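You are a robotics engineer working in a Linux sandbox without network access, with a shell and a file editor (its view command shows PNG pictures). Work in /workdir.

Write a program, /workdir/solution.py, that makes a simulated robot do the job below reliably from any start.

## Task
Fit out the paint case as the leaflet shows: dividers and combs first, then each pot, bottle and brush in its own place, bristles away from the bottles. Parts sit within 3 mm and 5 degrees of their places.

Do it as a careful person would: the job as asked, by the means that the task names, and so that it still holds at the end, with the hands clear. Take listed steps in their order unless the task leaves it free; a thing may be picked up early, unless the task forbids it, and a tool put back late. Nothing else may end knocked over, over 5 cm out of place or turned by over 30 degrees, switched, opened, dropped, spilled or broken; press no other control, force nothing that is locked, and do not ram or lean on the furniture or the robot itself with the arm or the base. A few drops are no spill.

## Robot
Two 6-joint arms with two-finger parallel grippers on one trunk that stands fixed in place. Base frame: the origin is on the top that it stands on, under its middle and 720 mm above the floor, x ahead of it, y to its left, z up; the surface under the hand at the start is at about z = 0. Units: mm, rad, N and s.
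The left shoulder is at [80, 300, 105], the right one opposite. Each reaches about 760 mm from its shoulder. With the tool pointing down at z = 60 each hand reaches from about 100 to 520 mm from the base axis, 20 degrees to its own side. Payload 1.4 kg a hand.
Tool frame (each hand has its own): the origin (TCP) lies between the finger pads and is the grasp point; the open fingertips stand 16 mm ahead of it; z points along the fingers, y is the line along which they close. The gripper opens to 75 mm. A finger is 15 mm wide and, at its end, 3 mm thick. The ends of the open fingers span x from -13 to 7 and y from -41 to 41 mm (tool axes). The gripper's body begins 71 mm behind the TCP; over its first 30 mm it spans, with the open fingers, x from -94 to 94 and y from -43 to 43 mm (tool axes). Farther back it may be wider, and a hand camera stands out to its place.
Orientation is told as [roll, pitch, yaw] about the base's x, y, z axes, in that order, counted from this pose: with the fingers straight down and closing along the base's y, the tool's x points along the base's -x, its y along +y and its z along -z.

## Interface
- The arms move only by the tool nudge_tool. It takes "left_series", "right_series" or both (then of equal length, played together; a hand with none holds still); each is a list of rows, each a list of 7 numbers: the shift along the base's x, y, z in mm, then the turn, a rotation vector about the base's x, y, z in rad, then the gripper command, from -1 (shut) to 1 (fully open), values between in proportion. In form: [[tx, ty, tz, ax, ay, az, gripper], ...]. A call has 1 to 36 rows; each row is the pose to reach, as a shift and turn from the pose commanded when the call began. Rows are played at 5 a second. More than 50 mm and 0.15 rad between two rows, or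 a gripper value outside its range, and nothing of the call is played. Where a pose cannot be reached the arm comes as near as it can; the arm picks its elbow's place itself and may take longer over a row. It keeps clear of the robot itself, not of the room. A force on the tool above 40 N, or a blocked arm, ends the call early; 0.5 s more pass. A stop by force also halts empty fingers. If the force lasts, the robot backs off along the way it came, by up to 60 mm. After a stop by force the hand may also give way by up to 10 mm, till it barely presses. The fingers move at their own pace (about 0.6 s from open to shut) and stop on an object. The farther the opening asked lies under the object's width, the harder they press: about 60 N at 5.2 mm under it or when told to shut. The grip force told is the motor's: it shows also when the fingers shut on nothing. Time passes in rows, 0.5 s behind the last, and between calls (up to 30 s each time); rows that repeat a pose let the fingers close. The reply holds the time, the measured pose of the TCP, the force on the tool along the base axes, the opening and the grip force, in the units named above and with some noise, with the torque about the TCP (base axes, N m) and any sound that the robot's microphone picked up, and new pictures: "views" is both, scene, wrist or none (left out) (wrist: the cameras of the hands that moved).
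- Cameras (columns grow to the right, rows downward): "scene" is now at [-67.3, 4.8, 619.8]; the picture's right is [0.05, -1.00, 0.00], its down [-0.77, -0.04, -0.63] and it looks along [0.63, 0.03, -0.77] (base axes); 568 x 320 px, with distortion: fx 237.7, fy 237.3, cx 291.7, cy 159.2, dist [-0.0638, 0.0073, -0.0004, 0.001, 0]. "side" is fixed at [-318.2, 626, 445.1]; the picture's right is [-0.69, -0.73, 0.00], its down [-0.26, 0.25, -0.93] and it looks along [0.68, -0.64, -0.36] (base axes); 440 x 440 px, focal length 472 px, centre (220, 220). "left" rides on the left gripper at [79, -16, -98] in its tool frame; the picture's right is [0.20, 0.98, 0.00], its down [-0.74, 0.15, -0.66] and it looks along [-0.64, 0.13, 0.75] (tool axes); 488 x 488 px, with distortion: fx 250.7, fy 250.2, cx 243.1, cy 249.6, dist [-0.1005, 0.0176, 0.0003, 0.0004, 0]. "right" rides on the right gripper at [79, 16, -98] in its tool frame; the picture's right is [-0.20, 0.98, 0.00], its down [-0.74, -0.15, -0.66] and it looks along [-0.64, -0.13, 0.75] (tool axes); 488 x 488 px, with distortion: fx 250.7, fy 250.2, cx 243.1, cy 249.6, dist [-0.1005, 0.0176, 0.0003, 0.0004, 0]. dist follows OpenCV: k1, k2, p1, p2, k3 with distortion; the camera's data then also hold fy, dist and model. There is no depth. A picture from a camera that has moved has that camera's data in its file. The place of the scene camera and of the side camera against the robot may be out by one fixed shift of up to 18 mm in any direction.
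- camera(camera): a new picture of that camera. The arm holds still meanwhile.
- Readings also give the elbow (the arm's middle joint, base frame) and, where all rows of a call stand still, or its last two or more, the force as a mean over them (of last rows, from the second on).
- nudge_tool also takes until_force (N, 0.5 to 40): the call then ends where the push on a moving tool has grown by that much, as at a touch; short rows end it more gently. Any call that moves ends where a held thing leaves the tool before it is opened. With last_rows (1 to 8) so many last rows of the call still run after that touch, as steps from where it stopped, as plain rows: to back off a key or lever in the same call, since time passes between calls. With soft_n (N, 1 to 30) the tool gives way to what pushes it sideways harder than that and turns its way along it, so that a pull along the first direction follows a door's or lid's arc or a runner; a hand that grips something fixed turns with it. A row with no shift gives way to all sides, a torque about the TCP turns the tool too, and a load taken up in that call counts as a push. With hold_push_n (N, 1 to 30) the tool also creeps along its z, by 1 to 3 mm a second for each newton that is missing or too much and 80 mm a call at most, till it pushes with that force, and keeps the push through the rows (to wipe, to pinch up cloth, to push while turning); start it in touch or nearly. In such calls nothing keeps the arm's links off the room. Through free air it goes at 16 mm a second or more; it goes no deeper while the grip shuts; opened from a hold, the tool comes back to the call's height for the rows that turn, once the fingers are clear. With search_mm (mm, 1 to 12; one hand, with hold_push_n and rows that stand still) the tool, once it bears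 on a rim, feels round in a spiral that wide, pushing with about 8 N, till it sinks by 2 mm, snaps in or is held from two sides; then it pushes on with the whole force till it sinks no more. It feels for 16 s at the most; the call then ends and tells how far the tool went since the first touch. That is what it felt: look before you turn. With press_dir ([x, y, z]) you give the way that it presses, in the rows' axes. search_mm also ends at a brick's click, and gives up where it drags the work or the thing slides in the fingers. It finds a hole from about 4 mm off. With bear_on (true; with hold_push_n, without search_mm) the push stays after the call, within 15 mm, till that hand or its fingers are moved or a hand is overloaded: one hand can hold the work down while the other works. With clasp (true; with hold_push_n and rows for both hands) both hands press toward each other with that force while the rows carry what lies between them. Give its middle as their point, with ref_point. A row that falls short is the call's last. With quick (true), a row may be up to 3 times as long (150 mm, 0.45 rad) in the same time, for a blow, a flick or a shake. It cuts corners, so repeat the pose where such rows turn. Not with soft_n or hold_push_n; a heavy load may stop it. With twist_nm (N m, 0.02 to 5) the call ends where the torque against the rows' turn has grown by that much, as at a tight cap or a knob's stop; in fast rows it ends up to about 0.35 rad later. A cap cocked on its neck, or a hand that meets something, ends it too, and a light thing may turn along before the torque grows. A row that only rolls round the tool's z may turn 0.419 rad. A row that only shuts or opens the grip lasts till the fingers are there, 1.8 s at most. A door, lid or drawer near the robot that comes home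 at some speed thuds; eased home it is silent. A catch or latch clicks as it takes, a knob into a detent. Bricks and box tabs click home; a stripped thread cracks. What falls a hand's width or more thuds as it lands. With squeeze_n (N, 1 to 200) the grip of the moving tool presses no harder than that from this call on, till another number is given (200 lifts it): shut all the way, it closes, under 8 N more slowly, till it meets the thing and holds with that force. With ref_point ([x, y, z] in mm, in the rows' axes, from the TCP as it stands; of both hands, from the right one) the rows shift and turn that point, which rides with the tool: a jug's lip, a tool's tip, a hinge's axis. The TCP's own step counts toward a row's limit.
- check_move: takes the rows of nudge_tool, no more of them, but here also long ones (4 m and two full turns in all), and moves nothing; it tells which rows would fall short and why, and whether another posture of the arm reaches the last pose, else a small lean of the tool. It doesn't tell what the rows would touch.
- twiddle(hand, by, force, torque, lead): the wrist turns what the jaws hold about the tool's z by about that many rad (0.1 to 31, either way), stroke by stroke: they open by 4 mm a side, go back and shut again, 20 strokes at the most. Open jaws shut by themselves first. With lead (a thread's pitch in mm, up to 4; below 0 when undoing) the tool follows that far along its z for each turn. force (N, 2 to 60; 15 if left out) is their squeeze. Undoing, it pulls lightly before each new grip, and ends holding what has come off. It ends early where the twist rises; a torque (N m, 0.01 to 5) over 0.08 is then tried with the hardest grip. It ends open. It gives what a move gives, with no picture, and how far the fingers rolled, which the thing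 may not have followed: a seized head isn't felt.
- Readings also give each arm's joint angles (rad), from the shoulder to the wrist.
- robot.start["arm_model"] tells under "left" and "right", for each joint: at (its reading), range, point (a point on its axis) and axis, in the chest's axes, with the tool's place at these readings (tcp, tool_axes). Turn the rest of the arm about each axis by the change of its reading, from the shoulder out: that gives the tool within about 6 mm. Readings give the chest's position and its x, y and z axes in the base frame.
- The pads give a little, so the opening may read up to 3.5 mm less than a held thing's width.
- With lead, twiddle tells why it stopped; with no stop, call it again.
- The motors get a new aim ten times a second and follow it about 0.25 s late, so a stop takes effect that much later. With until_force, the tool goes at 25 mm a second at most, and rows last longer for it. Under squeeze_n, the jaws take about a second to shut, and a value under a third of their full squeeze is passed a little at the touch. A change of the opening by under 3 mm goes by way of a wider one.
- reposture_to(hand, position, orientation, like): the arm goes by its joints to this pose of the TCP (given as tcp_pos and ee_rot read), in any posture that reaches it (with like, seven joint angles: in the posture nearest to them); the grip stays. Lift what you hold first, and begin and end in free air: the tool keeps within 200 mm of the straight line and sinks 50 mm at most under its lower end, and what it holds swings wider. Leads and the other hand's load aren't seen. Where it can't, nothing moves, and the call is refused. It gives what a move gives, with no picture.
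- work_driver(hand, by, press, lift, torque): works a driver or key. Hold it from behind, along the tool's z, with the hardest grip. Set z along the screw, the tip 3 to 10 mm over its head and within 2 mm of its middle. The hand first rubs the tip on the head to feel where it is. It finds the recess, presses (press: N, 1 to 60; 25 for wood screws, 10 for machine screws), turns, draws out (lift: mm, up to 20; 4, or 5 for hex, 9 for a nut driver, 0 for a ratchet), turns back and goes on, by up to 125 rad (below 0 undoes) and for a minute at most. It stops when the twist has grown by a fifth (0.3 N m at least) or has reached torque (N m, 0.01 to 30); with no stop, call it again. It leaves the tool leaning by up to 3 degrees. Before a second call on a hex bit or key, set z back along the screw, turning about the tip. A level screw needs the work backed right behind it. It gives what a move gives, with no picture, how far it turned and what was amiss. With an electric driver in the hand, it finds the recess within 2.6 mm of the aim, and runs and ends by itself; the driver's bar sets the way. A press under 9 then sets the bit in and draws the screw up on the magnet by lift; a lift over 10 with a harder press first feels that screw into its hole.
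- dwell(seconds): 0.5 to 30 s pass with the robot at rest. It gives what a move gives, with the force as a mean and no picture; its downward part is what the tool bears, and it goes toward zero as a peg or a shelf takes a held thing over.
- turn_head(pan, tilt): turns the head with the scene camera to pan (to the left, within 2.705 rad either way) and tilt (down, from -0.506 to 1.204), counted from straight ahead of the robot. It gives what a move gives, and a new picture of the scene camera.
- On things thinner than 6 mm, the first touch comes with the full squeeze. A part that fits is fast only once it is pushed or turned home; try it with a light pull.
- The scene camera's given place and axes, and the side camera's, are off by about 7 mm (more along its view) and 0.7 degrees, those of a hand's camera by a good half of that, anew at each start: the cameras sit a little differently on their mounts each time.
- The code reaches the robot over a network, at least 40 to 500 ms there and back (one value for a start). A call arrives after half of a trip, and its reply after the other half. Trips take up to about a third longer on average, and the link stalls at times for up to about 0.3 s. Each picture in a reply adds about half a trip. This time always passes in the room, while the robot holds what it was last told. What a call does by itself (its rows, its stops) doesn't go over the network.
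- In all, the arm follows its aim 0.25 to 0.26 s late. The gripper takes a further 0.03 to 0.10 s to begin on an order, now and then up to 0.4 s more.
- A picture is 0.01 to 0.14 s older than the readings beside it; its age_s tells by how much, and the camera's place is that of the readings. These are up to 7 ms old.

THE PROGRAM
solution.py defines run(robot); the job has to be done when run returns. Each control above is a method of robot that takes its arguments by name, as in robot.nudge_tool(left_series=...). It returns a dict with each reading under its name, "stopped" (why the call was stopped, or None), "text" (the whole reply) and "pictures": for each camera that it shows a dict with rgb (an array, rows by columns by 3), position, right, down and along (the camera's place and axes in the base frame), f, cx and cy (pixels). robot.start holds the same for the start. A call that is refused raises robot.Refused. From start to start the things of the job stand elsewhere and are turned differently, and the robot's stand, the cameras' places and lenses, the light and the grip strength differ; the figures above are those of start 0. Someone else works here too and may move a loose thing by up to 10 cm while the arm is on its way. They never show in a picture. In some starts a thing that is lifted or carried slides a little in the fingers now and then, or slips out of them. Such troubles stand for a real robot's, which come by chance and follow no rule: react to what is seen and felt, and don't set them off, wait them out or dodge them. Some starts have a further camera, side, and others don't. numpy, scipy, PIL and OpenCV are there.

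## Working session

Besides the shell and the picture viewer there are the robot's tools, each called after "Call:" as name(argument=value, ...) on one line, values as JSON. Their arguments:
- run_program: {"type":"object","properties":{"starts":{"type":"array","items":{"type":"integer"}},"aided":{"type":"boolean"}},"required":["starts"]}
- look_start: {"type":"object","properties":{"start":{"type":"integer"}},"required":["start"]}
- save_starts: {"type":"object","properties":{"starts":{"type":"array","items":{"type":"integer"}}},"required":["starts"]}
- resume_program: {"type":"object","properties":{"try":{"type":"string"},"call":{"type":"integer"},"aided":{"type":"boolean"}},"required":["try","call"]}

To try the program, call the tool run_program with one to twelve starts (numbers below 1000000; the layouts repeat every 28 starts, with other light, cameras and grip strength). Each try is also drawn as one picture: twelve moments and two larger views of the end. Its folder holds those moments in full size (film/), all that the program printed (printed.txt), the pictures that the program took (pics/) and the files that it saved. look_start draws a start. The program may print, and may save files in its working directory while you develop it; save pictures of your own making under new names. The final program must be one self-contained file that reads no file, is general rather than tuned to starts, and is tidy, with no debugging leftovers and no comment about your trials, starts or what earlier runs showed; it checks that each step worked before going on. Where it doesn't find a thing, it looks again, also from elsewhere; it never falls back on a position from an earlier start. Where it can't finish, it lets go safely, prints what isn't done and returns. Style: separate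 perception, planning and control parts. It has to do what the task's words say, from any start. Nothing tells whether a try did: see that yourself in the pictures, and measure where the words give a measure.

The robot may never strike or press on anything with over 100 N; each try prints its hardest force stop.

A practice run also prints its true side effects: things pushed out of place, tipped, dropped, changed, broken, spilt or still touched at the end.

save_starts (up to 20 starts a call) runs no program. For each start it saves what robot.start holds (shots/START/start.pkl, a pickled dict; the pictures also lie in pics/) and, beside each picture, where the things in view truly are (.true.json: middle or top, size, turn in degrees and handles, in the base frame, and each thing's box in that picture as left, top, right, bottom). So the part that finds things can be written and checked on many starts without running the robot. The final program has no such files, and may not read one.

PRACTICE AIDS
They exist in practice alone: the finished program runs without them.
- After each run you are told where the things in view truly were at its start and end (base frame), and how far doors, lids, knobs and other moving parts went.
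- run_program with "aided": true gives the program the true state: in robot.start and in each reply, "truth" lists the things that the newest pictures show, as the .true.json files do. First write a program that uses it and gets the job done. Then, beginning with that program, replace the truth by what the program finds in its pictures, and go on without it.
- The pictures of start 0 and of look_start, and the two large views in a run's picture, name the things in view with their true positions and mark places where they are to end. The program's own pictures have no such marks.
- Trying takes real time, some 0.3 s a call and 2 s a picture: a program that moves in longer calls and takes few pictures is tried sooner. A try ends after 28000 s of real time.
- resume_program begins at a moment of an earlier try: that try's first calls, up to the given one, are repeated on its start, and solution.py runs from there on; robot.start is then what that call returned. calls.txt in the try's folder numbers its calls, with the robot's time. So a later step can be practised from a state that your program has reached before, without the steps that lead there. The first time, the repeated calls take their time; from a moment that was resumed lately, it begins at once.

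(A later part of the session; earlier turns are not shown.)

Call:
run_program(starts=[12,13,14,15], aided=true)

```text
start 12: the program ran to its end; ended at 1215 s after 951 calls; force stops 0; side effects: none; picture: runs/034_start12/film.png
truly, at the start (base frame, mm): wooden paint case middle [371.0, 0.0, 22.0], turned -90.0 degrees; long divider middle [156.0, -43.0, 20.0], turned -93.0 degrees; short divider middle [489.0, 371.0, 20.0], turned -97.0 degrees; short divider middle [485.0, 335.0, 20.0], turned -97.0 degrees; short divider middle [481.0, 300.0, 20.0], turned -97.0 degrees; short divider middle [476.0, 264.0, 20.0], turned -97.0 degrees; short divider middle [472.0, 228.0, 20.0], turned -97.0 degrees; brush comb middle [253.0, 9.0, 15.0], turned -1.0 degrees; brush comb middle [42.0, -103.0, 15.0], turned -9.0 degrees; red paint pot middle [294.0, -347.0, 28.0], turned 163.0 degrees; orange paint pot middle [227.0, -180.0, 28.0], turned -87.0 degrees; yellow paint pot middle [208.0, -403.0, 28.0], turned 15.0 degrees; green paint pot middle [171.0, -240.0, 28.0], turned -62.0 degrees; blue paint pot middle [164.0, -328.0, 28.0], turned 153.0 degrees; purple paint pot middle [339.0, -283.0, 28.0], turned -160.0 degrees; oil bottle middle [459.0, -208.0, 37.0], turned -179.0 degrees
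truly, at the end (base frame, mm): wooden paint case middle [406.0, 9.0, 22.0], turned -87.0 degrees; long divider middle [443.0, 11.0, 27.0], turned -87.0 degrees; short divider middle [457.0, 102.0, 27.0], turned -87.0 degrees; short divider middle [496.0, 180.0, 3.0], turned 173.0 degrees; short divider middle [480.0, 302.0, 20.0], turned -97.0 degrees; short divider middle [476.0, 267.0, 20.0], turned -97.0 degrees; short divider middle [472.0, 231.0, 20.0], turned -97.0 degrees; brush comb middle [363.0, 35.0, 18.0], turned 68.0 degrees; brush comb middle [42.0, -103.0, 15.0], turned -9.0 degrees; red paint pot middle [294.0, -347.0, 28.0], turned 163.0 degrees; orange paint pot middle [330.0, -184.0, 28.0], turned -58.0 degrees; yellow paint pot middle [208.0, -403.0, 28.0], turned 15.0 degrees; green paint pot middle [171.0, -240.0, 28.0], turned -62.0 degrees; blue paint pot middle [164.0, -328.0, 28.0], turned 153.0 degrees; purple paint pot middle [339.0, -283.0, 28.0], turned -160.0 degrees; oil bottle middle [459.0, -208.0, 37.0], turned -179.0 degrees
Try 1: the left arm fell short.
Try 2: the left arm fell short.
Try 3: something is in the left hand's way.
Try 4: the left arm fell short.
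Try 5: the left arm fell short.
Try 6: the right arm can't reach.
Try 1: injected slip.
The short divider 1 slipped out of the fingers.
Try 2: the left arm fell short.
Try 1: injected slip.
The short divider 2 slipped out of the fingers.
Try 2: the short divider 2 is out of reach.
Try 3: the short divider 2 is out of reach.
Try 1: injected slip.
The comb 1 slipped out of the fingers.
Try 2: the comb 1 is out of reach.
Try 3: the comb 1 is out of reach.
Not done: short divider 2, short divider 3, short divider 4, short divider 5, comb 1, comb 2, red pot, orange pot, yellow pot, green pot, blue pot, purple pot, brown bottle, oil bottle, black brush, blue brush, green brush, red brush.
calls 951 wall 1817

start 13: the program ran to its end; ended at 391 s after 136 calls; force stops 0; side effects: none; picture: runs/034_start13/film.png
truly, at the start (base frame, mm): wooden paint case middle [376.0, 218.0, 22.0], turned -91.0 degrees; long divider middle [199.0, 182.0, 20.0], turned -90.0 degrees; short divider middle [446.0, 590.0, 20.0], turned -77.0 degrees; short divider middle [455.0, 555.0, 20.0], turned -77.0 degrees; short divider middle [463.0, 520.0, 20.0], turned -77.0 degrees; short divider middle [471.0, 485.0, 20.0], turned -77.0 degrees; short divider middle [479.0, 450.0, 20.0], turned -77.0 degrees; brush comb middle [227.0, 328.0, 15.0], turned 2.0 degrees; brush comb middle [366.0, -3.0, 15.0], turned 59.0 degrees; red paint pot middle [142.0, -200.0, 28.0], turned 138.0 degrees; orange paint pot middle [378.0, -117.0, 28.0], turned -154.0 degrees; yellow paint pot middle [131.0, -124.0, 28.0], turned -99.0 degrees; green paint pot middle [283.0, -47.0, 28.0], turned -90.0 degrees; blue paint pot middle [96.0, 57.0, 28.0], turned 106.0 degrees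; purple paint pot middle [284.0, -142.0, 28.0], turned -87.0 degrees; oil bottle middle [121.0, -63.0, 37.0], turned 47.0 degrees
truly, at the end (base frame, mm): wooden paint case middle [376.0, 218.0, 22.0], turned -91.0 degrees; long divider middle [423.0, 211.0, 31.0], turned -89.0 degrees; short divider middle [446.0, 590.0, 20.0], turned -77.0 degrees; short divider middle [455.0, 555.0, 20.0], turned -77.0 degrees; short divider middle [463.0, 520.0, 20.0], turned -77.0 degrees; short divider middle [471.0, 485.0, 20.0], turned -77.0 degrees; short divider middle [479.0, 450.0, 20.0], turned -77.0 degrees; brush comb middle [227.0, 328.0, 15.0], turned 2.0 degrees; brush comb middle [366.0, -3.0, 15.0], turned 59.0 degrees; red paint pot middle [142.0, -200.0, 28.0], turned 138.0 degrees; orange paint pot middle [378.0, -117.0, 28.0], turned -154.0 degrees; yellow paint pot middle [131.0, -124.0, 28.0], turned -99.0 degrees; green paint pot middle [283.0, -47.0, 28.0], turned -90.0 degrees; blue paint pot middle [96.0, 57.0, 28.0], turned 106.0 degrees; purple paint pot middle [284.0, -142.0, 28.0], turned -87.0 degrees; oil bottle middle [121.0, -63.0, 37.0], turned 47.0 degrees
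Try 1: injected slip.
The long divider slipped out of the fingers.
Try 2: the long divider is out of reach.
Try 3: the long divider is out of reach.
Not done: long divider, short divider 1, short divider 2, short divider 3, short divider 4, short divider 5, comb 1, comb 2, red pot, orange pot, yellow pot, green pot, blue pot, purple pot, brown bottle, oil bottle, black brush, blue brush, green brush, red brush.
calls 136 wall 521

start 14: the program ran to its end; ended at 1310 s after 1214 calls; force stops 0; side effects: none; picture: runs/034_start14/film.png
truly, at the start (base frame, mm): wooden paint case middle [372.0, 33.0, 22.0], turned -88.0 degrees; long divider middle [188.0, 50.0, 20.0], turned -90.0 degrees; short divider middle [442.0, 450.0, 20.0], turned -110.0 degrees; short divider middle [430.0, 416.0, 20.0], turned -110.0 degrees; short divider middle [417.0, 382.0, 20.0], turned -110.0 degrees; short divider middle [405.0, 349.0, 20.0], turned -110.0 degrees; short divider middle [392.0, 315.0, 20.0], turned -110.0 degrees; brush comb middle [238.0, 102.0, 15.0], turned -1.0 degrees; brush comb middle [70.0, 83.0, 15.0], turned 65.0 degrees; red paint pot middle [228.0, -112.0, 28.0], turned 103.0 degrees; orange paint pot middle [519.0, -235.0, 28.0], turned -84.0 degrees; yellow paint pot middle [100.0, -88.0, 28.0], turned -55.0 degrees; green paint pot middle [163.0, -170.0, 28.0], turned -33.0 degrees; blue paint pot middle [296.0, -177.0, 28.0], turned -65.0 degrees; purple paint pot middle [174.0, -304.0, 28.0], turned 161.0 degrees; oil bottle middle [377.0, -337.0, 37.0], turned 179.0 degrees
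truly, at the end (base frame, mm): wooden paint case middle [369.0, 36.0, 22.0], turned -87.0 degrees; long divider middle [406.0, 38.0, 27.0], turned -87.0 degrees; short divider middle [420.0, 128.0, 27.0], turned -87.0 degrees; short divider middle [456.0, 336.0, 10.0], turned 156.0 degrees; short divider middle [414.0, 385.0, 20.0], turned -114.0 degrees; short divider middle [399.0, 351.0, 20.0], turned -114.0 degrees; short divider middle [380.0, 320.0, 20.0], turned -114.0 degrees; brush comb middle [238.0, 102.0, 15.0], turned -1.0 degrees; brush comb middle [346.0, 85.0, 27.0], turned -121.0 degrees; red paint pot middle [228.0, -112.0, 28.0], turned 103.0 degrees; orange paint pot middle [519.0, -235.0, 28.0], turned -84.0 degrees; yellow paint pot middle [100.0, -88.0, 28.0], turned -55.0 degrees; green paint pot middle [163.0, -170.0, 28.0], turned -33.0 degrees; blue paint pot middle [296.0, -177.0, 28.0], turned -65.0 degrees; purple paint pot middle [174.0, -304.0, 28.0], turned 161.0 degrees; oil bottle middle [377.0, -337.0, 37.0], turned 179.0 degrees
Try 1: injected slip.
The long divider slipped out of the fingers.
Try 2: the left arm can't reach.
Try 1: injected slip.
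The short divider 1 slipped out of the fingers.
Try 2: the short divider 1 doesn't go in.
Try 3: the short divider 1 doesn't go in.
Try 1: injected slip.
The short divider 2 slipped out of the fingers.
Try 2: the short divider 2 is out of reach.
Try 3: the short divider 2 wasn't gripped.
Try 4: the short divider 2 is out of reach.
Try 1: something is in the left hand's way.
Try 2: something is in the left hand's way.
Try 3: something is in the left hand's way.
Try 4: something is in the left hand's way.
Try 5: injected slip.
The comb 1 slipped out of the fingers.
Try 6: something is in the left hand's way.
Try 7: something is in the left hand's way.
Not done: short divider 2, short divider 3, short divider 4, short divider 5, comb 1, comb 2, red pot, orange pot, yellow pot, green pot, blue pot, purple pot, brown bottle, oil bottle, black brush, blue brush, green brush, red brush.
calls 1214 wall 2064

start 15: the program ran to its end; ended at 389 s after 155 calls; force stops 0; side effects: none; picture: runs/034_start15/film.png
truly, at the start (base frame, mm): wooden paint case middle [366.0, 215.0, 22.0], turned -94.0 degrees; long divider middle [167.0, 206.0, 20.0], turned -106.0 degrees; short divider middle [430.0, 560.0, 20.0], turned -106.0 degrees; short divider middle [420.0, 525.0, 20.0], turned -106.0 degrees; short divider middle [411.0, 490.0, 20.0], turned -106.0 degrees; short divider middle [401.0, 456.0, 20.0], turned -106.0 degrees; short divider middle [391.0, 421.0, 20.0], turned -106.0 degrees; brush comb middle [232.0, 260.0, 15.0], turned 176.0 degrees; brush comb middle [233.0, 138.0, 15.0], turned 6.0 degrees; red paint pot middle [308.0, 20.0, 28.0], turned 110.0 degrees; orange paint pot middle [66.0, 153.0, 28.0], turned 122.0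 degrees; yellow paint pot middle [129.0, -64.0, 28.0], turned -164.0 degrees; green paint pot middle [339.0, -87.0, 28.0], turned 64.0 degrees; blue paint pot middle [265.0, -97.0, 28.0], turned 79.0 degrees; purple paint pot middle [223.0, -179.0, 28.0], turned 132.0 degrees; oil bottle middle [372.0, -21.0, 37.0], turned -142.0 degrees
truly, at the end (base frame, mm): wooden paint case middle [366.0, 215.0, 22.0], turned -94.0 degrees; long divider middle [246.0, 181.0, 15.0], turned -89.0 degrees; short divider middle [430.0, 560.0, 20.0], turned -106.0 degrees; short divider middle [420.0, 525.0, 20.0], turned -106.0 degrees; short divider middle [411.0, 490.0, 20.0], turned -106.0 degrees; short divider middle [401.0, 456.0, 20.0], turned -106.0 degrees; short divider middle [391.0, 421.0, 20.0], turned -106.0 degrees; brush comb middle [232.0, 260.0, 15.0], turned 176.0 degrees; brush comb middle [233.0, 138.0, 15.0], turned 5.0 degrees; red paint pot middle [308.0, 20.0, 28.0], turned 110.0 degrees; orange paint pot middle [66.0, 153.0, 28.0], turned 122.0 degrees; yellow paint pot middle [129.0, -64.0, 28.0], turned -164.0 degrees; green paint pot middle [339.0, -87.0, 28.0], turned 64.0 degrees; blue paint pot middle [265.0, -97.0, 28.0], turned 79.0 degrees; purple paint pot middle [223.0, -179.0, 28.0], turned 132.0 degrees; oil bottle middle [372.0, -21.0, 37.0], turned -142.0 degrees
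Try 1: injected slip.
The long divider slipped out of the fingers.
Try 2: the long divider is out of reach.
Try 3: the long divider is out of reach.
Not done: long divider, short divider 1, short divider 2, short divider 3, short divider 4, short divider 5, comb 1, comb 2, red pot, orange pot, yellow pot, green pot, blue pot, purple pot, brown bottle, oil bottle, black brush, blue brush, green brush, red brush.
calls 155 wall 532
```

```bash
cd /workdir; wc -l src/*; cat src/10* src/20* src/30* src/40*
```

```text
   190 src/10_geometry.py
   165 src/20_shapes.py
   190 src/30_models.py
   197 src/40_view.py
   246 src/45_locate.py
    69 src/50_calibration.py
   171 src/55_world.py
   486 src/60_planning.py
   167 src/70_control.py
   538 src/80_job.py
    10 src/90_run.py
  2429 total
"""Fits out the paint case: dividers, combs, pots, bottles and brushes.

Parts of the program:
  geometry    frames, the arm's kinematics and the shapes of the things
  perception  finds the things in pictures and calibrates the arms on the case
  planning    chooses hands, grips, viewpoints and clear paths
  control     moves the arms, grips, and feels the parts into their places
  job         the order of work, its checks and its second attempts

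Units are mm, rad and N. Poses are 4 x 4 matrices. The case's frame has its origin
under its middle, x towards its back wall and y to the left.
"""
import collections
import copy
import functools
import itertools
import re

import cv2
import numpy as np
from scipy.optimize import least_squares
from scipy.sparse.csgraph import dijkstra
from scipy.spatial import ConvexHull, cKDTree
from scipy.spatial.transform import Rotation

# =============================================================================
# Geometry: frames
# =============================================================================

X, Y, Z = np.eye(3)
SAME = np.eye(4)
RANDOM = np.random.default_rng(0)


def rot(vector):
    """The rotation matrix of a rotation vector."""
    return cv2.Rodrigues(np.asarray(vector, float))[0]


def rotvec(matrix):
    return Rotation.from_matrix(matrix[:3, :3]).as_rotvec()


def frame(position=(0, 0, 0), rotation=np.eye(3)):
    pose = np.eye(4)
    pose[:3, :3], pose[:3, 3] = rotation, position
    return pose


def planar(x, y, yaw=0.0, z=0.0):
    return frame((x, y, z), rot(yaw * Z))


def heading(pose):
    return np.arctan2(pose[1, 0] - pose[0, 1], pose[0, 0] + pose[1, 1])


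def inverse(pose):
    return frame(-pose[:3, :3].T @ pose[:3, 3], pose[:3, :3].T)


def apply(pose, points):
    return np.asarray(points) @ pose[:3, :3].T + pose[:3, 3]


def twist(motion, pivot=(0, 0, 0)):
    """A shift motion[:3] and a turn motion[3:] about the pivot."""
    turn = rot(motion[3:])
    return frame(np.add(pivot, motion[:3]) - turn @ pivot, turn)


def difference(a, b):
    """Shift and rotation vector that lead from pose a to pose b."""
    return np.r_[b[:3, 3] - a[:3, 3], rotvec(b[:3, :3] @ a[:3, :3].T)]


def between(a, b, share):
    return twist(difference(a, b) * share, a[:3, 3]) @ a


def raised(pose, height):
    return frame(height * Z) @ pose


def levelled(pose, height):
    return planar(*pose[:2, 3], heading(pose), height)


def norm(vectors):
    return np.sqrt(np.square(vectors).sum(-1))


def unit(vectors):
    return vectors / np.maximum(norm(vectors), 1e-9)[..., None]


def from_line(points, a, b):
    """Distances from the line that runs from a to b."""
    share = np.clip((points - a) @ (b - a) / ((b - a) @ (b - a)), 0, 1)
    return norm(points - a - share[:, None] * (b - a))


def grid(*axes):
    return np.stack(np.meshgrid(*axes, indexing="ij"), -1).reshape(-1, len(axes)).astype(float)


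def circle(count, phase=0.0):
    angles = phase + np.arange(count) * 2 * np.pi / count
    return np.c_[np.cos(angles), np.sin(angles), np.zeros(count)]


def spread(a, b, spacing):
    """Evenly spaced points on the line from a to b, short of its ends."""
    a, b = np.asarray(a, float), np.asarray(b, float)
    count = max(1, int(norm(b - a) / spacing))
    return a + (b - a) * ((np.arange(count) + 0.5) / count)[:, None]


# =============================================================================
# Geometry: the arms (the right one mirrors the left one)
# =============================================================================

HANDS = ("left", "right")
MIRROR = {"left": np.eye(4), "right": np.diag([1.0, -1, 1, 1])}
ARM_BASE = np.array([60.0, 300, 105])
SHOULDER_OUT, UPPER_ARM, FOREARM, ELBOW_BEND, WRIST_LINK = 20.0, 264.0, 252.3, 0.24, 74.0
TCP_FROM_WRIST = np.array([44.0, 0, 166.3])
JOINT_RANGE = np.array([[-2.583, 3.019], [-1.536, 2.059], [0.3, 3.054],
                        [-1.536, 1.536], [0.035, 3.107], [-2.059, 2.059]])
JOINT_STIFFNESS = np.array([80.0, 80, 80, 10, 10, 10]) * 1000  # N mm / rad
JOINT_PLAY = np.array([4, 9, 5, 4.5, 5.5, 5.5]) / 1000  # how far friction lets a joint trail its aim
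HOME = np.array([0, 0.45, 1.29, 1.41, np.pi / 2, 0])
FULL_OPENING = 75.0
POINTING_DOWN = np.diag([-1.0, 1, -1])
CAMERA_MOUNT = {"left": frame((78.62, -16.31, -97.6), rot((-0.5995, -0.4881, 1.3036))),
                "right": frame((78.62, 16.31, -97.6), rot((-0.5149, -0.6325, 1.6899)))}


def chain(q, hand):
    """The tool's pose, and a point on each joint's axis."""
    swing = rot(-q[0] * Z)
    pitch = np.cumsum(q[1:4]) - (0, ELBOW_BEND, 0)
    links = np.c_[np.sin(pitch), np.zeros(3), np.cos(pitch)] * [[UPPER_ARM], [FOREARM], [WRIST_LINK]]
    joints = ARM_BASE + np.cumsum(np.vstack([0 * X, SHOULDER_OUT * X, links, 0 * X]), 0) @ swing.T
    turn = swing @ rot(pitch[2] * Y) @ rot((np.pi / 2 - q[4]) * X) @ rot(-q[5] * Z)
    mirror = MIRROR[hand]
    return mirror @ frame(joints[5] + turn @ TCP_FROM_WRIST, turn) @ mirror, apply(mirror, joints)


def forward(q, hand):
    return chain(q, hand)[0]


def jacobian(q, hand, point):
    """The motion of the tool about a point in its frame, for each joint."""
    here = forward(q, hand) @ frame(point)
    return np.array([difference(here, forward(q + 1e-4 * e, hand) @ frame(point)) for e in np.eye(6)]).T / 1e-4


def joint_angles(pose, hand):
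    """The elbow-up posture for a tool pose, or None beyond the arm's length."""
    pose = MIRROR[hand] @ pose @ MIRROR[hand]
    across, along = pose[:3, 0], pose[:3, 2]
    wrist = pose[:3, 3] - pose[:3, :3] @ TCP_FROM_WRIST - ARM_BASE
    azimuth = np.arctan2(wrist[1], wrist[0])
    outward = np.array([np.cos(azimuth), np.sin(azimuth), 0])
    sideways = np.array([-outward[1], outward[0], 0])
    pitch = np.arctan2(along @ outward, along[2]) % (2 * np.pi)
    front = np.sin(pitch) * Z - np.cos(pitch) * outward
    u = wrist @ outward - SHOULDER_OUT - WRIST_LINK * np.sin(pitch)
    v = wrist[2] - WRIST_LINK * np.cos(pitch)
    cosine = (u * u + v * v - UPPER_ARM ** 2 - FOREARM ** 2) / (2 * UPPER_ARM * FOREARM)
    if abs(cosine) >= 1:
        return None
    bend = np.arccos(cosine)
    shoulder = np.arctan2(u, v) - np.arctan2(FOREARM * np.sin(bend), UPPER_ARM + FOREARM * cosine)
    elbow = bend + ELBOW_BEND
    return np.array([-azimuth, shoulder, elbow, pitch - shoulder - elbow,
                     np.arccos(np.clip(-along @ sideways, -1, 1)),
                     np.arctan2(-pose[:3, 1] @ front, -across @ front)])


def joint_margin(q):
    return -1.0 if q is None else min((q - JOINT_RANGE[:, 0]).min(), (JOINT_RANGE[:, 1] - q).min())


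def hand_pose(position, yaw=0.0, lean=0.0, roll=0.0):
    """A pose with the fingers down, leaning towards the direction yaw."""
    return frame(position, rot(yaw * Z) @ rot(-lean * Y) @ rot(roll * X) @ POINTING_DOWN)


# =============================================================================
# Geometry: shapes
# =============================================================================

BEVEL = 0.17  # how far inside its sharp edge a wooden edge shows


class Solid:
    """A union of convex pieces, each given by its corners."""

    def __init__(self, corner_sets):
        self.corner_sets = [np.asarray(corners, float) for corners in corner_sets]
        faces = [np.unique(ConvexHull(corners).equations.round(6), axis=0) for corners in self.corner_sets]
        most = max(map(len, faces))
        self.planes = np.array([np.resize(planes, (most, 4)) for planes in faces])
        self.corners = np.vstack(self.corner_sets)
        low, high = self.corners.min(0), self.corners.max(0)
        self.middle, self.size = (low + high) / 2, high - low
        self.radius = norm(self.size) / 2
        self.paint, self.twins = {}, ()  # the twins are the colours of things of the same shape

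    def painted(self, rule):
        """Colours the surface: rule is a colour's name, or gives one for each point (x, y, z)."""
        points = self.cloud(np.clip(self.radius / 12, 4, 20))
        names = np.array([rule if isinstance(rule, str) else rule(*point) for point in points])
        self.paint = {name: points[names == name] for name in dict.fromkeys(names) if name}
        return self

    def distance(self, points):
        """Distance from the surface, negative inside; it errs on the short side."""
        levels = self.planes[..., :3] @ points.T + self.planes[..., 3:]
        return levels.max(1).min(0)

    def hides(self, eye, points, grow=-0.05):
        """Whether the solid, grown by so much, lies between the eye and each point."""
        rays, centre = points - eye, self.middle - eye
        hidden = centre @ centre - (rays @ centre) ** 2 / (rays * rays).sum(1) < (self.radius + 2 * grow + 1) ** 2
        if hidden.any():
            rate = self.planes[..., :3] @ rays[hidden].T
            room = grow - self.planes[..., :3] @ eye - self.planes[..., 3]
            reach = room[..., None] / np.where(np.abs(rate) < 1e-9, 1e-9, rate)
            enter = np.where(rate <= -1e-9, reach, -np.inf).max(1)
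            leave = np.where(rate > -1e-9, reach, np.inf).min(1)
            hidden[hidden] = ((enter < leave) & (enter < 1) & (leave > 0)).any(0)
        return hidden

    def cloud(self, spacing):
        """Points that cover the edges and faces."""
        points = []
        for corners in self.corner_sets:
            for a, b, c in corners[ConvexHull(corners).simplices]:
                steps = int(max(norm(b - a), norm(c - a), norm(c - b)) / spacing * 1.5) + 1
                weights = grid(*[np.linspace(0, 1, steps + 1)] * 2)
                points.append(a + weights[weights.sum(1) < 1.001] @ (b - a, c - a))
        points = np.vstack(points)
        points = np.vstack([self.corners, points[RANDOM.permutation(len(points))]])
        return points[np.unique(np.floor((points - self.middle) / spacing), axis=0, return_index=True)[1]]


class Blocks(Solid):
    """Boxes with boxes cut out of them, each as ((x0, x1), (y0, y1), (z0, z1))."""

    def __init__(self, boxes, cuts=(), rings=(), spacing=3.0):
        boxes, cuts = (np.array(b, float).reshape(-1, 3, 2) for b in (boxes, cuts))
        self.marks = [np.unique(np.r_[boxes[:, axis].ravel(), cuts[:, axis].ravel()]) for axis in range(3)]
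        self.filled = np.zeros([len(marks) + 1 for marks in self.marks], bool)
        for group, value in ((boxes, True), (cuts, False)):
            for box in group:
                self.filled[tuple(slice(*(np.searchsorted(m, span) + 1)) for m, span in zip(self.marks, box))] = value
        super().__init__([grid(*box) for box in self._pieces()])
        rows = [(point, unit(b - a)) for a, b in self._edges() for point in spread(a, b, min(spacing, norm(b - a) / 4.5))]
        for x, y, z, radius in rings:
            rows += [((x, y, z) + radius * out, np.cross(Z, out)) for out in circle(36)]
        self.edge_points, self.edge_directions = np.array(rows).transpose(1, 0, 2)
        inward = sum(np.outer(self.distance(self.edge_points + 0.1 * way) < 0, way) for way in grid(*[(-1, 1)] * 3))
        self.bevelled = self.edge_points + BEVEL * np.sign(inward)

    def _pieces(self):
        left = self.filled.copy()
        while left.any():
            low = np.array(np.unravel_index(left.argmax(), left.shape))
            high = low + 1
            for step in np.eye(3, dtype=int):
                while self.filled[tuple(map(slice, low, high + step))].all():
                    high = high + step
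            left[tuple(map(slice, low, high))] = False
            yield [(marks[a - 1], marks[b - 1]) for marks, a, b in zip(self.marks, low, high)]

    def _edges(self):
        """The two ends of each edge: an odd number of the four cells round it is filled."""
        for a in range(3):
            b, c = (a + 1) % 3, (a + 2) % 3
            cells = self.filled.transpose(a, b, c)
            odd = cells[:, :-1, :-1] ^ cells[:, 1:, :-1] ^ cells[:, :-1, 1:] ^ cells[:, 1:, 1:]
            for j, k in np.ndindex(odd.shape[1:]):
                for ends in self.marks[a][np.flatnonzero(np.diff(odd[:, j, k]))].reshape(-1, 2):
                    edge = np.zeros((2, 3))
                    edge[:, a], edge[:, b], edge[:, c] = ends, self.marks[b][j], self.marks[c][k]
                    yield edge

    def edges(self, eye):
        """Points and directions of the edges that the eye sees."""
        seen = ~self.hides(eye, self.edge_points)
        return self.bevelled[seen], self.edge_directions[seen]


class Turned(Solid):
    """A body of revolution, from convex runs of (radius, height), with the rings that show on it.

    Its axis is z, turned by the given rotation.
    """

    def __init__(self, runs, rings, turn=np.eye(3), spacing=2.5):
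        super().__init__([np.vstack([r * circle(16) + z * Z for r, z in run]) @ turn.T for run in runs])
        self.runs, self.turn, self.spacing = runs, turn, spacing
        outward = [circle(max(40, int(2 * np.pi * radius / spacing))) for radius, _ in rings]
        self.ring_points = np.vstack([radius * out + z * Z for (radius, z), out in zip(rings, outward)])
        self.ring_directions = np.cross(Z, np.vstack(outward))

    def edges(self, eye):
        points, directions = [self.ring_points], [self.ring_directions]
        x, y, height = eye @ self.turn
        for run in self.runs:
            for (r0, z0), (r1, z1) in zip(run, run[1:]):
                cosine = (r0 + (r1 - r0) / (z1 - z0) * (height - z0)) / max(np.hypot(x, y), 1e-6)
                for side in (-1, 1) if abs(cosine) < 1 else ():
                    out = circle(1, np.arctan2(y, x) + side * np.arccos(cosine))[0]
                    a, b = r0 * out + z0 * Z, r1 * out + z1 * Z
                    points.append(spread(a, b, self.spacing))
                    directions.append(np.tile(unit(b - a), (len(points[-1]), 1)))
        points, directions = np.vstack(points) @ self.turn.T, np.vstack(directions) @ self.turn.T
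        seen = ~self.hides(eye, points)
        return points[seen], directions[seen]


class Group:
    """Several shapes, each with its pose, taken as one."""

    def __init__(self, members):
        self.members = members
        self.corner_sets = [apply(pose, corners) for shape, pose in members for corners in shape.corner_sets]
        low, high = np.vstack(self.corner_sets).min(0), np.vstack(self.corner_sets).max(0)
        self.middle, self.size, self.radius = (low + high) / 2, high - low, norm(high - low) / 2
        self.paint, self.twins = {}, ()
        for shape, pose in members:
            for name, points in shape.paint.items():
                self.paint[name] = np.vstack([self.paint.get(name, np.zeros((0, 3))), apply(pose, points)])
< truncated lines 352-453 >
... 45, 55 + gap), (60, y, 165 + gap, 60 + gap))])
                            for hand, y in zip(HANDS, (300, -300))} for gap in (-6, 22))


def gripper_shape(opening):
    fingers = [(shape, frame(side * opening / 2 * Y)) for side, shape in FINGERS.items()]
    return Group([*fingers, (PALM, SAME)])


def arm_solids(hand, q, tool, opening):
    """The links, the camera and the gripper of an arm, each with its pose."""
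    joints = chain(q, hand)[1]
    ball = np.vstack([np.eye(3), -np.eye(3), unit(grid(*[(-1, 1)] * 3))])
    links = Solid([np.vstack([a + 48 * ball, b + 48 * ball]) for a, b in zip(joints[:4], joints[1:])])
    camera = Solid([np.vstack([end + 22 * ball for end in (CAMERA_MOUNT[hand][:3, 3], -110 * Z)])])
    return [(links, SAME), (camera, tool), *((shape, tool @ pose) for shape, pose in gripper_shape(opening).members)]


LYING = frame(rotation=rot(np.pi / 2 * Y))
ROLLED = [frame(rotation=rot(quarters * np.pi / 2 * X)) for quarters in (0, 1, -1, 2)]


class Thing:
    """Something on the table. Its seat is its pose in its holder (a thing or an arm), or in the world.

    It is sure once it has been seen from close by, till something tells otherwise.
    """

    def __init__(self, name, shape, turns=1, kind=""):
        self.name, self.shape, self.turns, self.kind = name, shape, turns, kind
        self.symmetries = [planar(0, 0, 2 * np.pi * k / turns) for k in range(turns)]
        if kind == "brush":
            self.symmetries = [frame(rotation=rot(roll * X)) for roll in (0, 0.2, -0.2, 0.4, -0.4)]
        self.round, self.flat = turns > 2, kind in ("long", "short", "comb")
        self.attitudes = ROLLED if self.flat else [SAME, LYING][:1 + self.round]  # in which it can rest
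        self.rest, self.bulk = -shape.corners[:, 2].min(), shape.cloud(8)
        self.holder = self.seat = None
        self.sure = self.dropped = False

    @property
    def known(self):
        return self.seat is not None and (self.holder is None or self.holder.known)

    @property
    def pose(self):
        return self.seat if self.holder is None else self.holder.pose @ self.seat

    def resting(self, attitude, x, y, yaw):
        """Its pose as it rests on the table in an attitude, with its middle over (x, y)."""
        centred = attitude @ frame(-self.shape.middle)
        return planar(x, y, yaw, -apply(centred, self.shape.corners)[:, 2].min()) @ centred

    def fallen(self, pose):
        """Whether, in this pose, it is a part that doesn't stand upright on the table."""
        return bool(self.kind) and (pose[2, 2] < 0.95 or pose[2, 3] > self.rest + 9)

    def put(self, pose, holder=None):
        self.holder, self.seat = holder, pose if holder is None else inverse(holder.pose) @ pose


class Part(Thing):
    """A thing to be fitted.

    places: its pose in the case, or several to choose from. width: between the fingers, as it goes in.
    grips: the points at which it may be gripped, with their costs.
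    mouth: the height in the case of its origin as it begins to enter its place.
    """

    def __init__(self, name, kind, shape, places, turns, width, grips, mouth):
        super().__init__(name, shape, turns, kind)
        self.places, self.width, self.grips, self.mouth = places, width, grips, mouth
        self.gap = 10 if kind == "brush" else 14  # how much wider the fingers are as they come for it
        self.loose = kind in ("pot", "brush")  # its place leaves it more room than the job does
        self.place, self.fitted = places[0], False
        self.grip = None  # the tool's pose in its frame, as planned
        self.origin = None, None  # the holder and the seat that it was taken from
        self.trim = np.zeros(2)  # how far beside its place to aim

    def by_edges(self, grip):
        """Whether a grip takes a flat part by its top and bottom edges."""
        return self.flat and abs(grip[2, 1]) > 0.7

    def span(self, grip):
        """Its width between the fingers."""
        return self.shape.size[2] if self.by_edges(grip) else self.width


def leaflet_parts():
    """The parts in the order of the leaflet's steps."""
    across = np.pi / 2
    parts = [Part("long divider", "long", LONG_DIVIDER, [planar(LONG_SLOT, 0, across, FLOOR)], 2, 5,
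                  {(x, 0, 28): 0.3 * (abs(x) > 45) for x in (-22.5, 22.5, -67.5, 67.5)}, RIM)]
    parts += [Part(f"short divider {k + 1}", "short", SHORT_DIVIDER,
                   [planar(LONG_SLOT + 18.5, y, 0, FLOOR) for y in CROSS_SLOTS], 1, 5, {(3, 0, 29): 0}, RIM)
              for k in range(5)]
    parts += [Part(f"comb {k + 1}", "comb", COMB, [planar(-33, y, 0, GROOVE_FLOOR) for y in GROOVES], 2, 12,
                   {(0, 0, 26): 0}, FLOOR) for k in range(2)]
    parts += [Part(f"{colour} pot", "pot", pot_shape(colour), [planar(62.1, y, 0, FLOOR)], 24, 36,
                   {(0, 0, 56): 0, (0, 0, 47): 0.8}, RIM)
              for colour, y in POT_CELLS.items()]
    parts += [Part(f"{colour} bottle", "bottle", bottle_shape(colour, cap), [planar(x, -111, 0, FLOOR)], 24, 32,
                   {(0, 0, 50): 0}, BLOCK_TOP) for (colour, x), cap in zip(BOTTLE_HOLES.items(), ("black", "white"))]
    parts += [Part(f"{colour} brush", "brush", brush_shape(colour), [planar(x, 23.5, across, 30.4)], 1, 8.8,
                   {(-10, 0, 8): 0, (14, 0, 8): 0.2, (-10, 0, 13): 2.5}, 37.0) for colour, x in BRUSH_NOTCHES.items()]
    return parts


# =============================================================================
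# Perception: pictures
# =============================================================================

# Hue (degrees), saturation and brightness ranges, with the table as grey of brightness 1.
COLOURS = {
    "red wood": ((9, 28), (0.15, 0.8), (0.35, 3.0)),
    "pale wood": ((25, 50), (0.18, 0.62), (0.45, 3.0)),
    "wood": ((16, 45), (0.2, 0.7), (0.5, 3.0)),
    "dark wood": ((-8, 34), (0.11, 0.75), (0.12, 0.9)),
    "red": ((-16, 10), (0.28, 1.1), (0.25, 3.0)),
    "orange": ((17, 35), (0.4, 1.1), (0.5, 3.0)),
    "yellow": ((40, 66), (0.32, 1.1), (0.4, 3.0)),
    "green": ((85, 165), (0.18, 1.1), (0.2, 3.0)),
    "blue": ((205, 245), (0.26, 1.1), (0.25, 3.0)),
    "purple": ((258, 305), (0.2, 1.1), (0.25, 3.0)),
    "oil": ((32, 52), (0.33, 1.1), (0.45, 3.0)),
    "brown": ((-8, 34), (0.11, 1.1), (0.08, 0.9)),
    "black": (None, (-0.1, 0.3), (0.01, 0.66)),
    "white": (None, (-0.1, 0.24), (1.22, 9.0)),
    "grey": (None, (-0.1, 0.11), (0.62, 1.3)),
}
TABLE = grid(np.arange(0, 620, 12), np.arange(-700, 850, 12), [0])
LEVELS = 4
DIRECTIONS = 12


class View:
    """A picture, its camera, and the shapes (shape, pose) that stand in front of what is looked for."""

    def __init__(self, picture, pose, blinds=()):
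        self.rgb, self.pose, self.blinds = picture["rgb"], pose, list(blinds)
        self.focal = np.array([picture["f"], picture.get("fy", picture["f"])])
        self.centre = np.array([picture["cx"], picture["cy"]])
        self.distortion = np.array(picture.get("dist", np.zeros(5)), float)
        self.size = np.array(self.rgb.shape[1::-1])
        self.tone = cv2.GaussianBlur(self.rgb.astype(np.float32) + 8, (0, 0), 0.6)
        self.free = np.ones((1, *self.rgb.shape[:2]), np.uint8)
        self.maps = {}

    def cover(self, shape, pose):
        """Rules out the pixels of a shape that is accounted for."""
        for corners in shape.corner_sets:
            pixels = self.project(apply(pose, (corners[:, None] + corners[::3]).reshape(-1, 3) / 2))
            pixels = np.vstack([pixels, self.project(apply(pose, corners))])
            if np.abs(pixels).max() < 1e4:
                outline = cv2.convexHull(np.rint(pixels).astype(np.int32))
                cv2.fillConvexPoly(self.free[0], outline, 0)
                cv2.polylines(self.free[0], [outline], True, 0, 2)

    def behind(self, solids):
        """The same view with more shapes that may stand in front."""
        view = copy.copy(self)
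        view.blinds = self.blinds + solids
        return view

    def covered(self, solids):
        """The same view with some shapes ruled out."""
        view = copy.copy(self)
        view.free = self.free.copy()
        for shape, pose in solids:
            view.cover(shape, pose)
        return view

    @property
    def eye(self):
        return self.pose[:3, 3]

    def project(self, points):
        """Pixels of points; those outside the lens's field land far off the picture."""
        local = (points - self.eye) @ self.pose[:3, :3]
        depth = np.maximum(local[..., 2], 1e-3)
        x, y = local[..., 0] / depth, local[..., 1] / depth
        square = np.minimum(x * x + y * y, 3.5)
        k1, k2, p1, p2 = self.distortion[:4]
        gain = 1 + k1 * square + k2 * square * square
        near = square < 3.5
        bent = np.stack([x * gain + near * (2 * p1 * x * y + p2 * (square + 2 * x * x)),
                         y * gain + near * (2 * p2 * x * y + p1 * (square + 2 * y * y))], -1)
        return np.clip(bent * self.focal + self.centre, -1e4, 1e4)

    def contains(self, pixels, border=3):
        return ((pixels > border) & (pixels < self.size - 1 - border)).all(-1)

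    def sees(self, points):
        pixels = self.project(points)
        seen = self.contains(pixels) & (look_up(self.free, pixels) > 0)
        for shape, pose in self.blinds:
            back = inverse(pose)
            seen[seen] = ~shape.hides(apply(back, self.eye), apply(back, points[seen]), 2.0)
        return seen

    def normals(self, points, directions):
        """Pixels of edge points, the edges' normals there, and their length in pixels per mm."""
        pixels = self.project(points)
        along = (self.project(points + 0.05 * directions) - pixels) / 0.05
        return pixels, unit(along)[..., ::-1] * (1, -1), norm(along)

    def hsv(self):
        """Hue, saturation and brightness, balanced on the table's grey as it is lit around each pixel."""
        if "hsv" not in self.maps:
            smooth = cv2.GaussianBlur(self.rgb.astype(np.float32) + 1, (0, 0), 0.5)
            pixels = self.project(TABLE[self.sees(TABLE)])
            grey = look_up(smooth[None], pixels)
            plain = grey.min(1) > 0.8 * grey.max(1)
            pixels, grey = pixels[plain], grey[plain]
            if len(grey) < 40:
                light = np.float32(125)
            else:
                cast = np.median(grey / grey.mean(1)[:, None], 0)
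                light = (lighting(pixels, grey.mean(1), self.size)[..., None] * cast).astype(np.float32)
            self.maps["hsv"] = cv2.split(cv2.cvtColor(smooth / light, cv2.COLOR_RGB2HSV))
        return self.maps["hsv"]

    def colour(self, name, level=0):
        """How well each pixel has the colour, from 0 to 1; each level halves the sharpness."""
        if (name, level) not in self.maps:
            if level:
                match = cv2.GaussianBlur(self.colour(name, level - 1)[0], (0, 0), 0.9 * 2 ** (level - 1))
            else:
                (hue, saturation, value), (hues, saturations, values) = self.hsv(), COLOURS[name]
                match = within(saturation, saturations, 0.1) * within(np.log(value), np.log(values), 0.25)
                if hues:
                    match *= within((hue + 40) % 360 - 40, hues, 6)
            self.maps[name, level] = match.astype(np.float32)[None]
        return self.maps[name, level]

    def edges(self, level=0):
        """For each direction, how clearly each pixel shows an edge across it, from 0 to 1."""
        if level not in self.maps:
            if level:
                wider = np.ones((2 ** (level - 1) + 1 | 1,) * 2)
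                maps = [cv2.blur(cv2.dilate(layer, wider), (2 ** level + 1,) * 2) for layer in self.edges(level - 1)]
            else:
                gx, gy = (cv2.Sobel(np.sqrt(self.tone), -1, *order) * 2 for order in ((1, 0), (0, 1)))
                xx, xy, yy = (gx * gx).mean(2), (gx * gy).mean(2), (gy * gy).mean(2)
                maps = []
                for c, s in circle(2 * DIRECTIONS)[:DIRECTIONS, :2].astype(np.float32):
                    across = np.maximum(xx * c * c + 2 * xy * c * s + yy * s * s, 0)
                    clear = np.maximum(np.sqrt(across) - 1.5 * np.sqrt(np.maximum(xx + yy - across, 0)) - 0.5, 0)
                    maps.append(cv2.GaussianBlur(clear / (clear + 4), (0, 0), 0.8))
            self.maps[level] = np.array(maps)
        return self.maps[level]


def lighting(pixels, brightness, size):
    """A smooth brightness over the whole picture that fits most of the samples."""
    def terms(at):
        x, y = (2 * at / size - 1).T
        return np.c_[np.ones(len(x)), x, y, x * x, x * y, y * y]

    known, level = terms(pixels), np.log(brightness / np.median(brightness))
    fitted, stiffness = np.zeros(6), np.diag([0, 1, 1, 2, 2, 2])
    for _ in range(8):
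        trust = 1 / (1 + ((level - known @ fitted) / 0.15) ** 2) ** 2
        fitted = np.linalg.solve((known.T * trust) @ known + stiffness, (known.T * trust) @ level)
    coarse = terms(grid(*[np.linspace(0, side, 24) for side in size])) @ fitted
    coarse = np.clip(coarse, *np.percentile(known @ fitted, (1, 99))).reshape(24, 24).T
    return cv2.resize(np.exp(coarse), tuple(size)) * np.median(brightness)


def within(values, span, softness):
    return np.clip(0.5 + np.minimum(values - span[0], span[1] - values) / softness, 0, 1)


def look_up(maps, pixels, layers=0):
    cells = np.clip(np.rint(pixels).astype(int), 0, np.array(maps.shape[2:0:-1]) - 1)
    return maps[layers, cells[..., 1], cells[..., 0]]


def sample(image, pixels):
    """The image at pixels given as rows x columns x 2."""
    return cv2.remap(image, pixels.astype(np.float32), None, cv2.INTER_LINEAR, borderMode=cv2.BORDER_REPLICATE)


def find_edges(image, pixels, normals, reach, rising=False):
    """Offset along each normal of the likeliest edge, and its strength (0 where there is none).

    With rising, only edges that get brighter along the normal count.
    """
    step = 0.5 if reach <= 4 else 1.0
    offsets = np.arange(-reach - 2 * step, reach + 2.1 * step, step)
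    line = pixels[:, None] + offsets[:, None] * normals[:, None]
    along = normals[:, None, ::-1] * (1, -1)
    profile = np.mean([sample(image, line + shift * along) for shift in (-1.5, 0, 1.5)], 0)
    slope = (profile[:, 2:] - profile[:, :-2]) * 4 / step / np.sqrt(profile.mean(1, keepdims=True))
    strength = np.sqrt((slope ** 2).mean(2))
    before, middle, after = strength[:, :-2], strength[:, 1:-1], strength[:, 2:]
    peak = (middle >= before) & (middle > after) & (middle > 1.5)
    if rising:
        peak &= slope[:, 1:-1].sum(2) > 0
    merit = peak * middle / (middle + 5) * np.exp(-0.5 * (offsets[2:-2] / (0.7 * reach)) ** 2)
    best = np.arange(len(pixels)), merit.argmax(1)
    a, b, c, found = before[best], middle[best], after[best], peak[best]
    return offsets[2:-2][best[1]] + found * step * 0.5 * (a - c) / np.minimum(a - 2 * b + c, -1e-6), b * found
```

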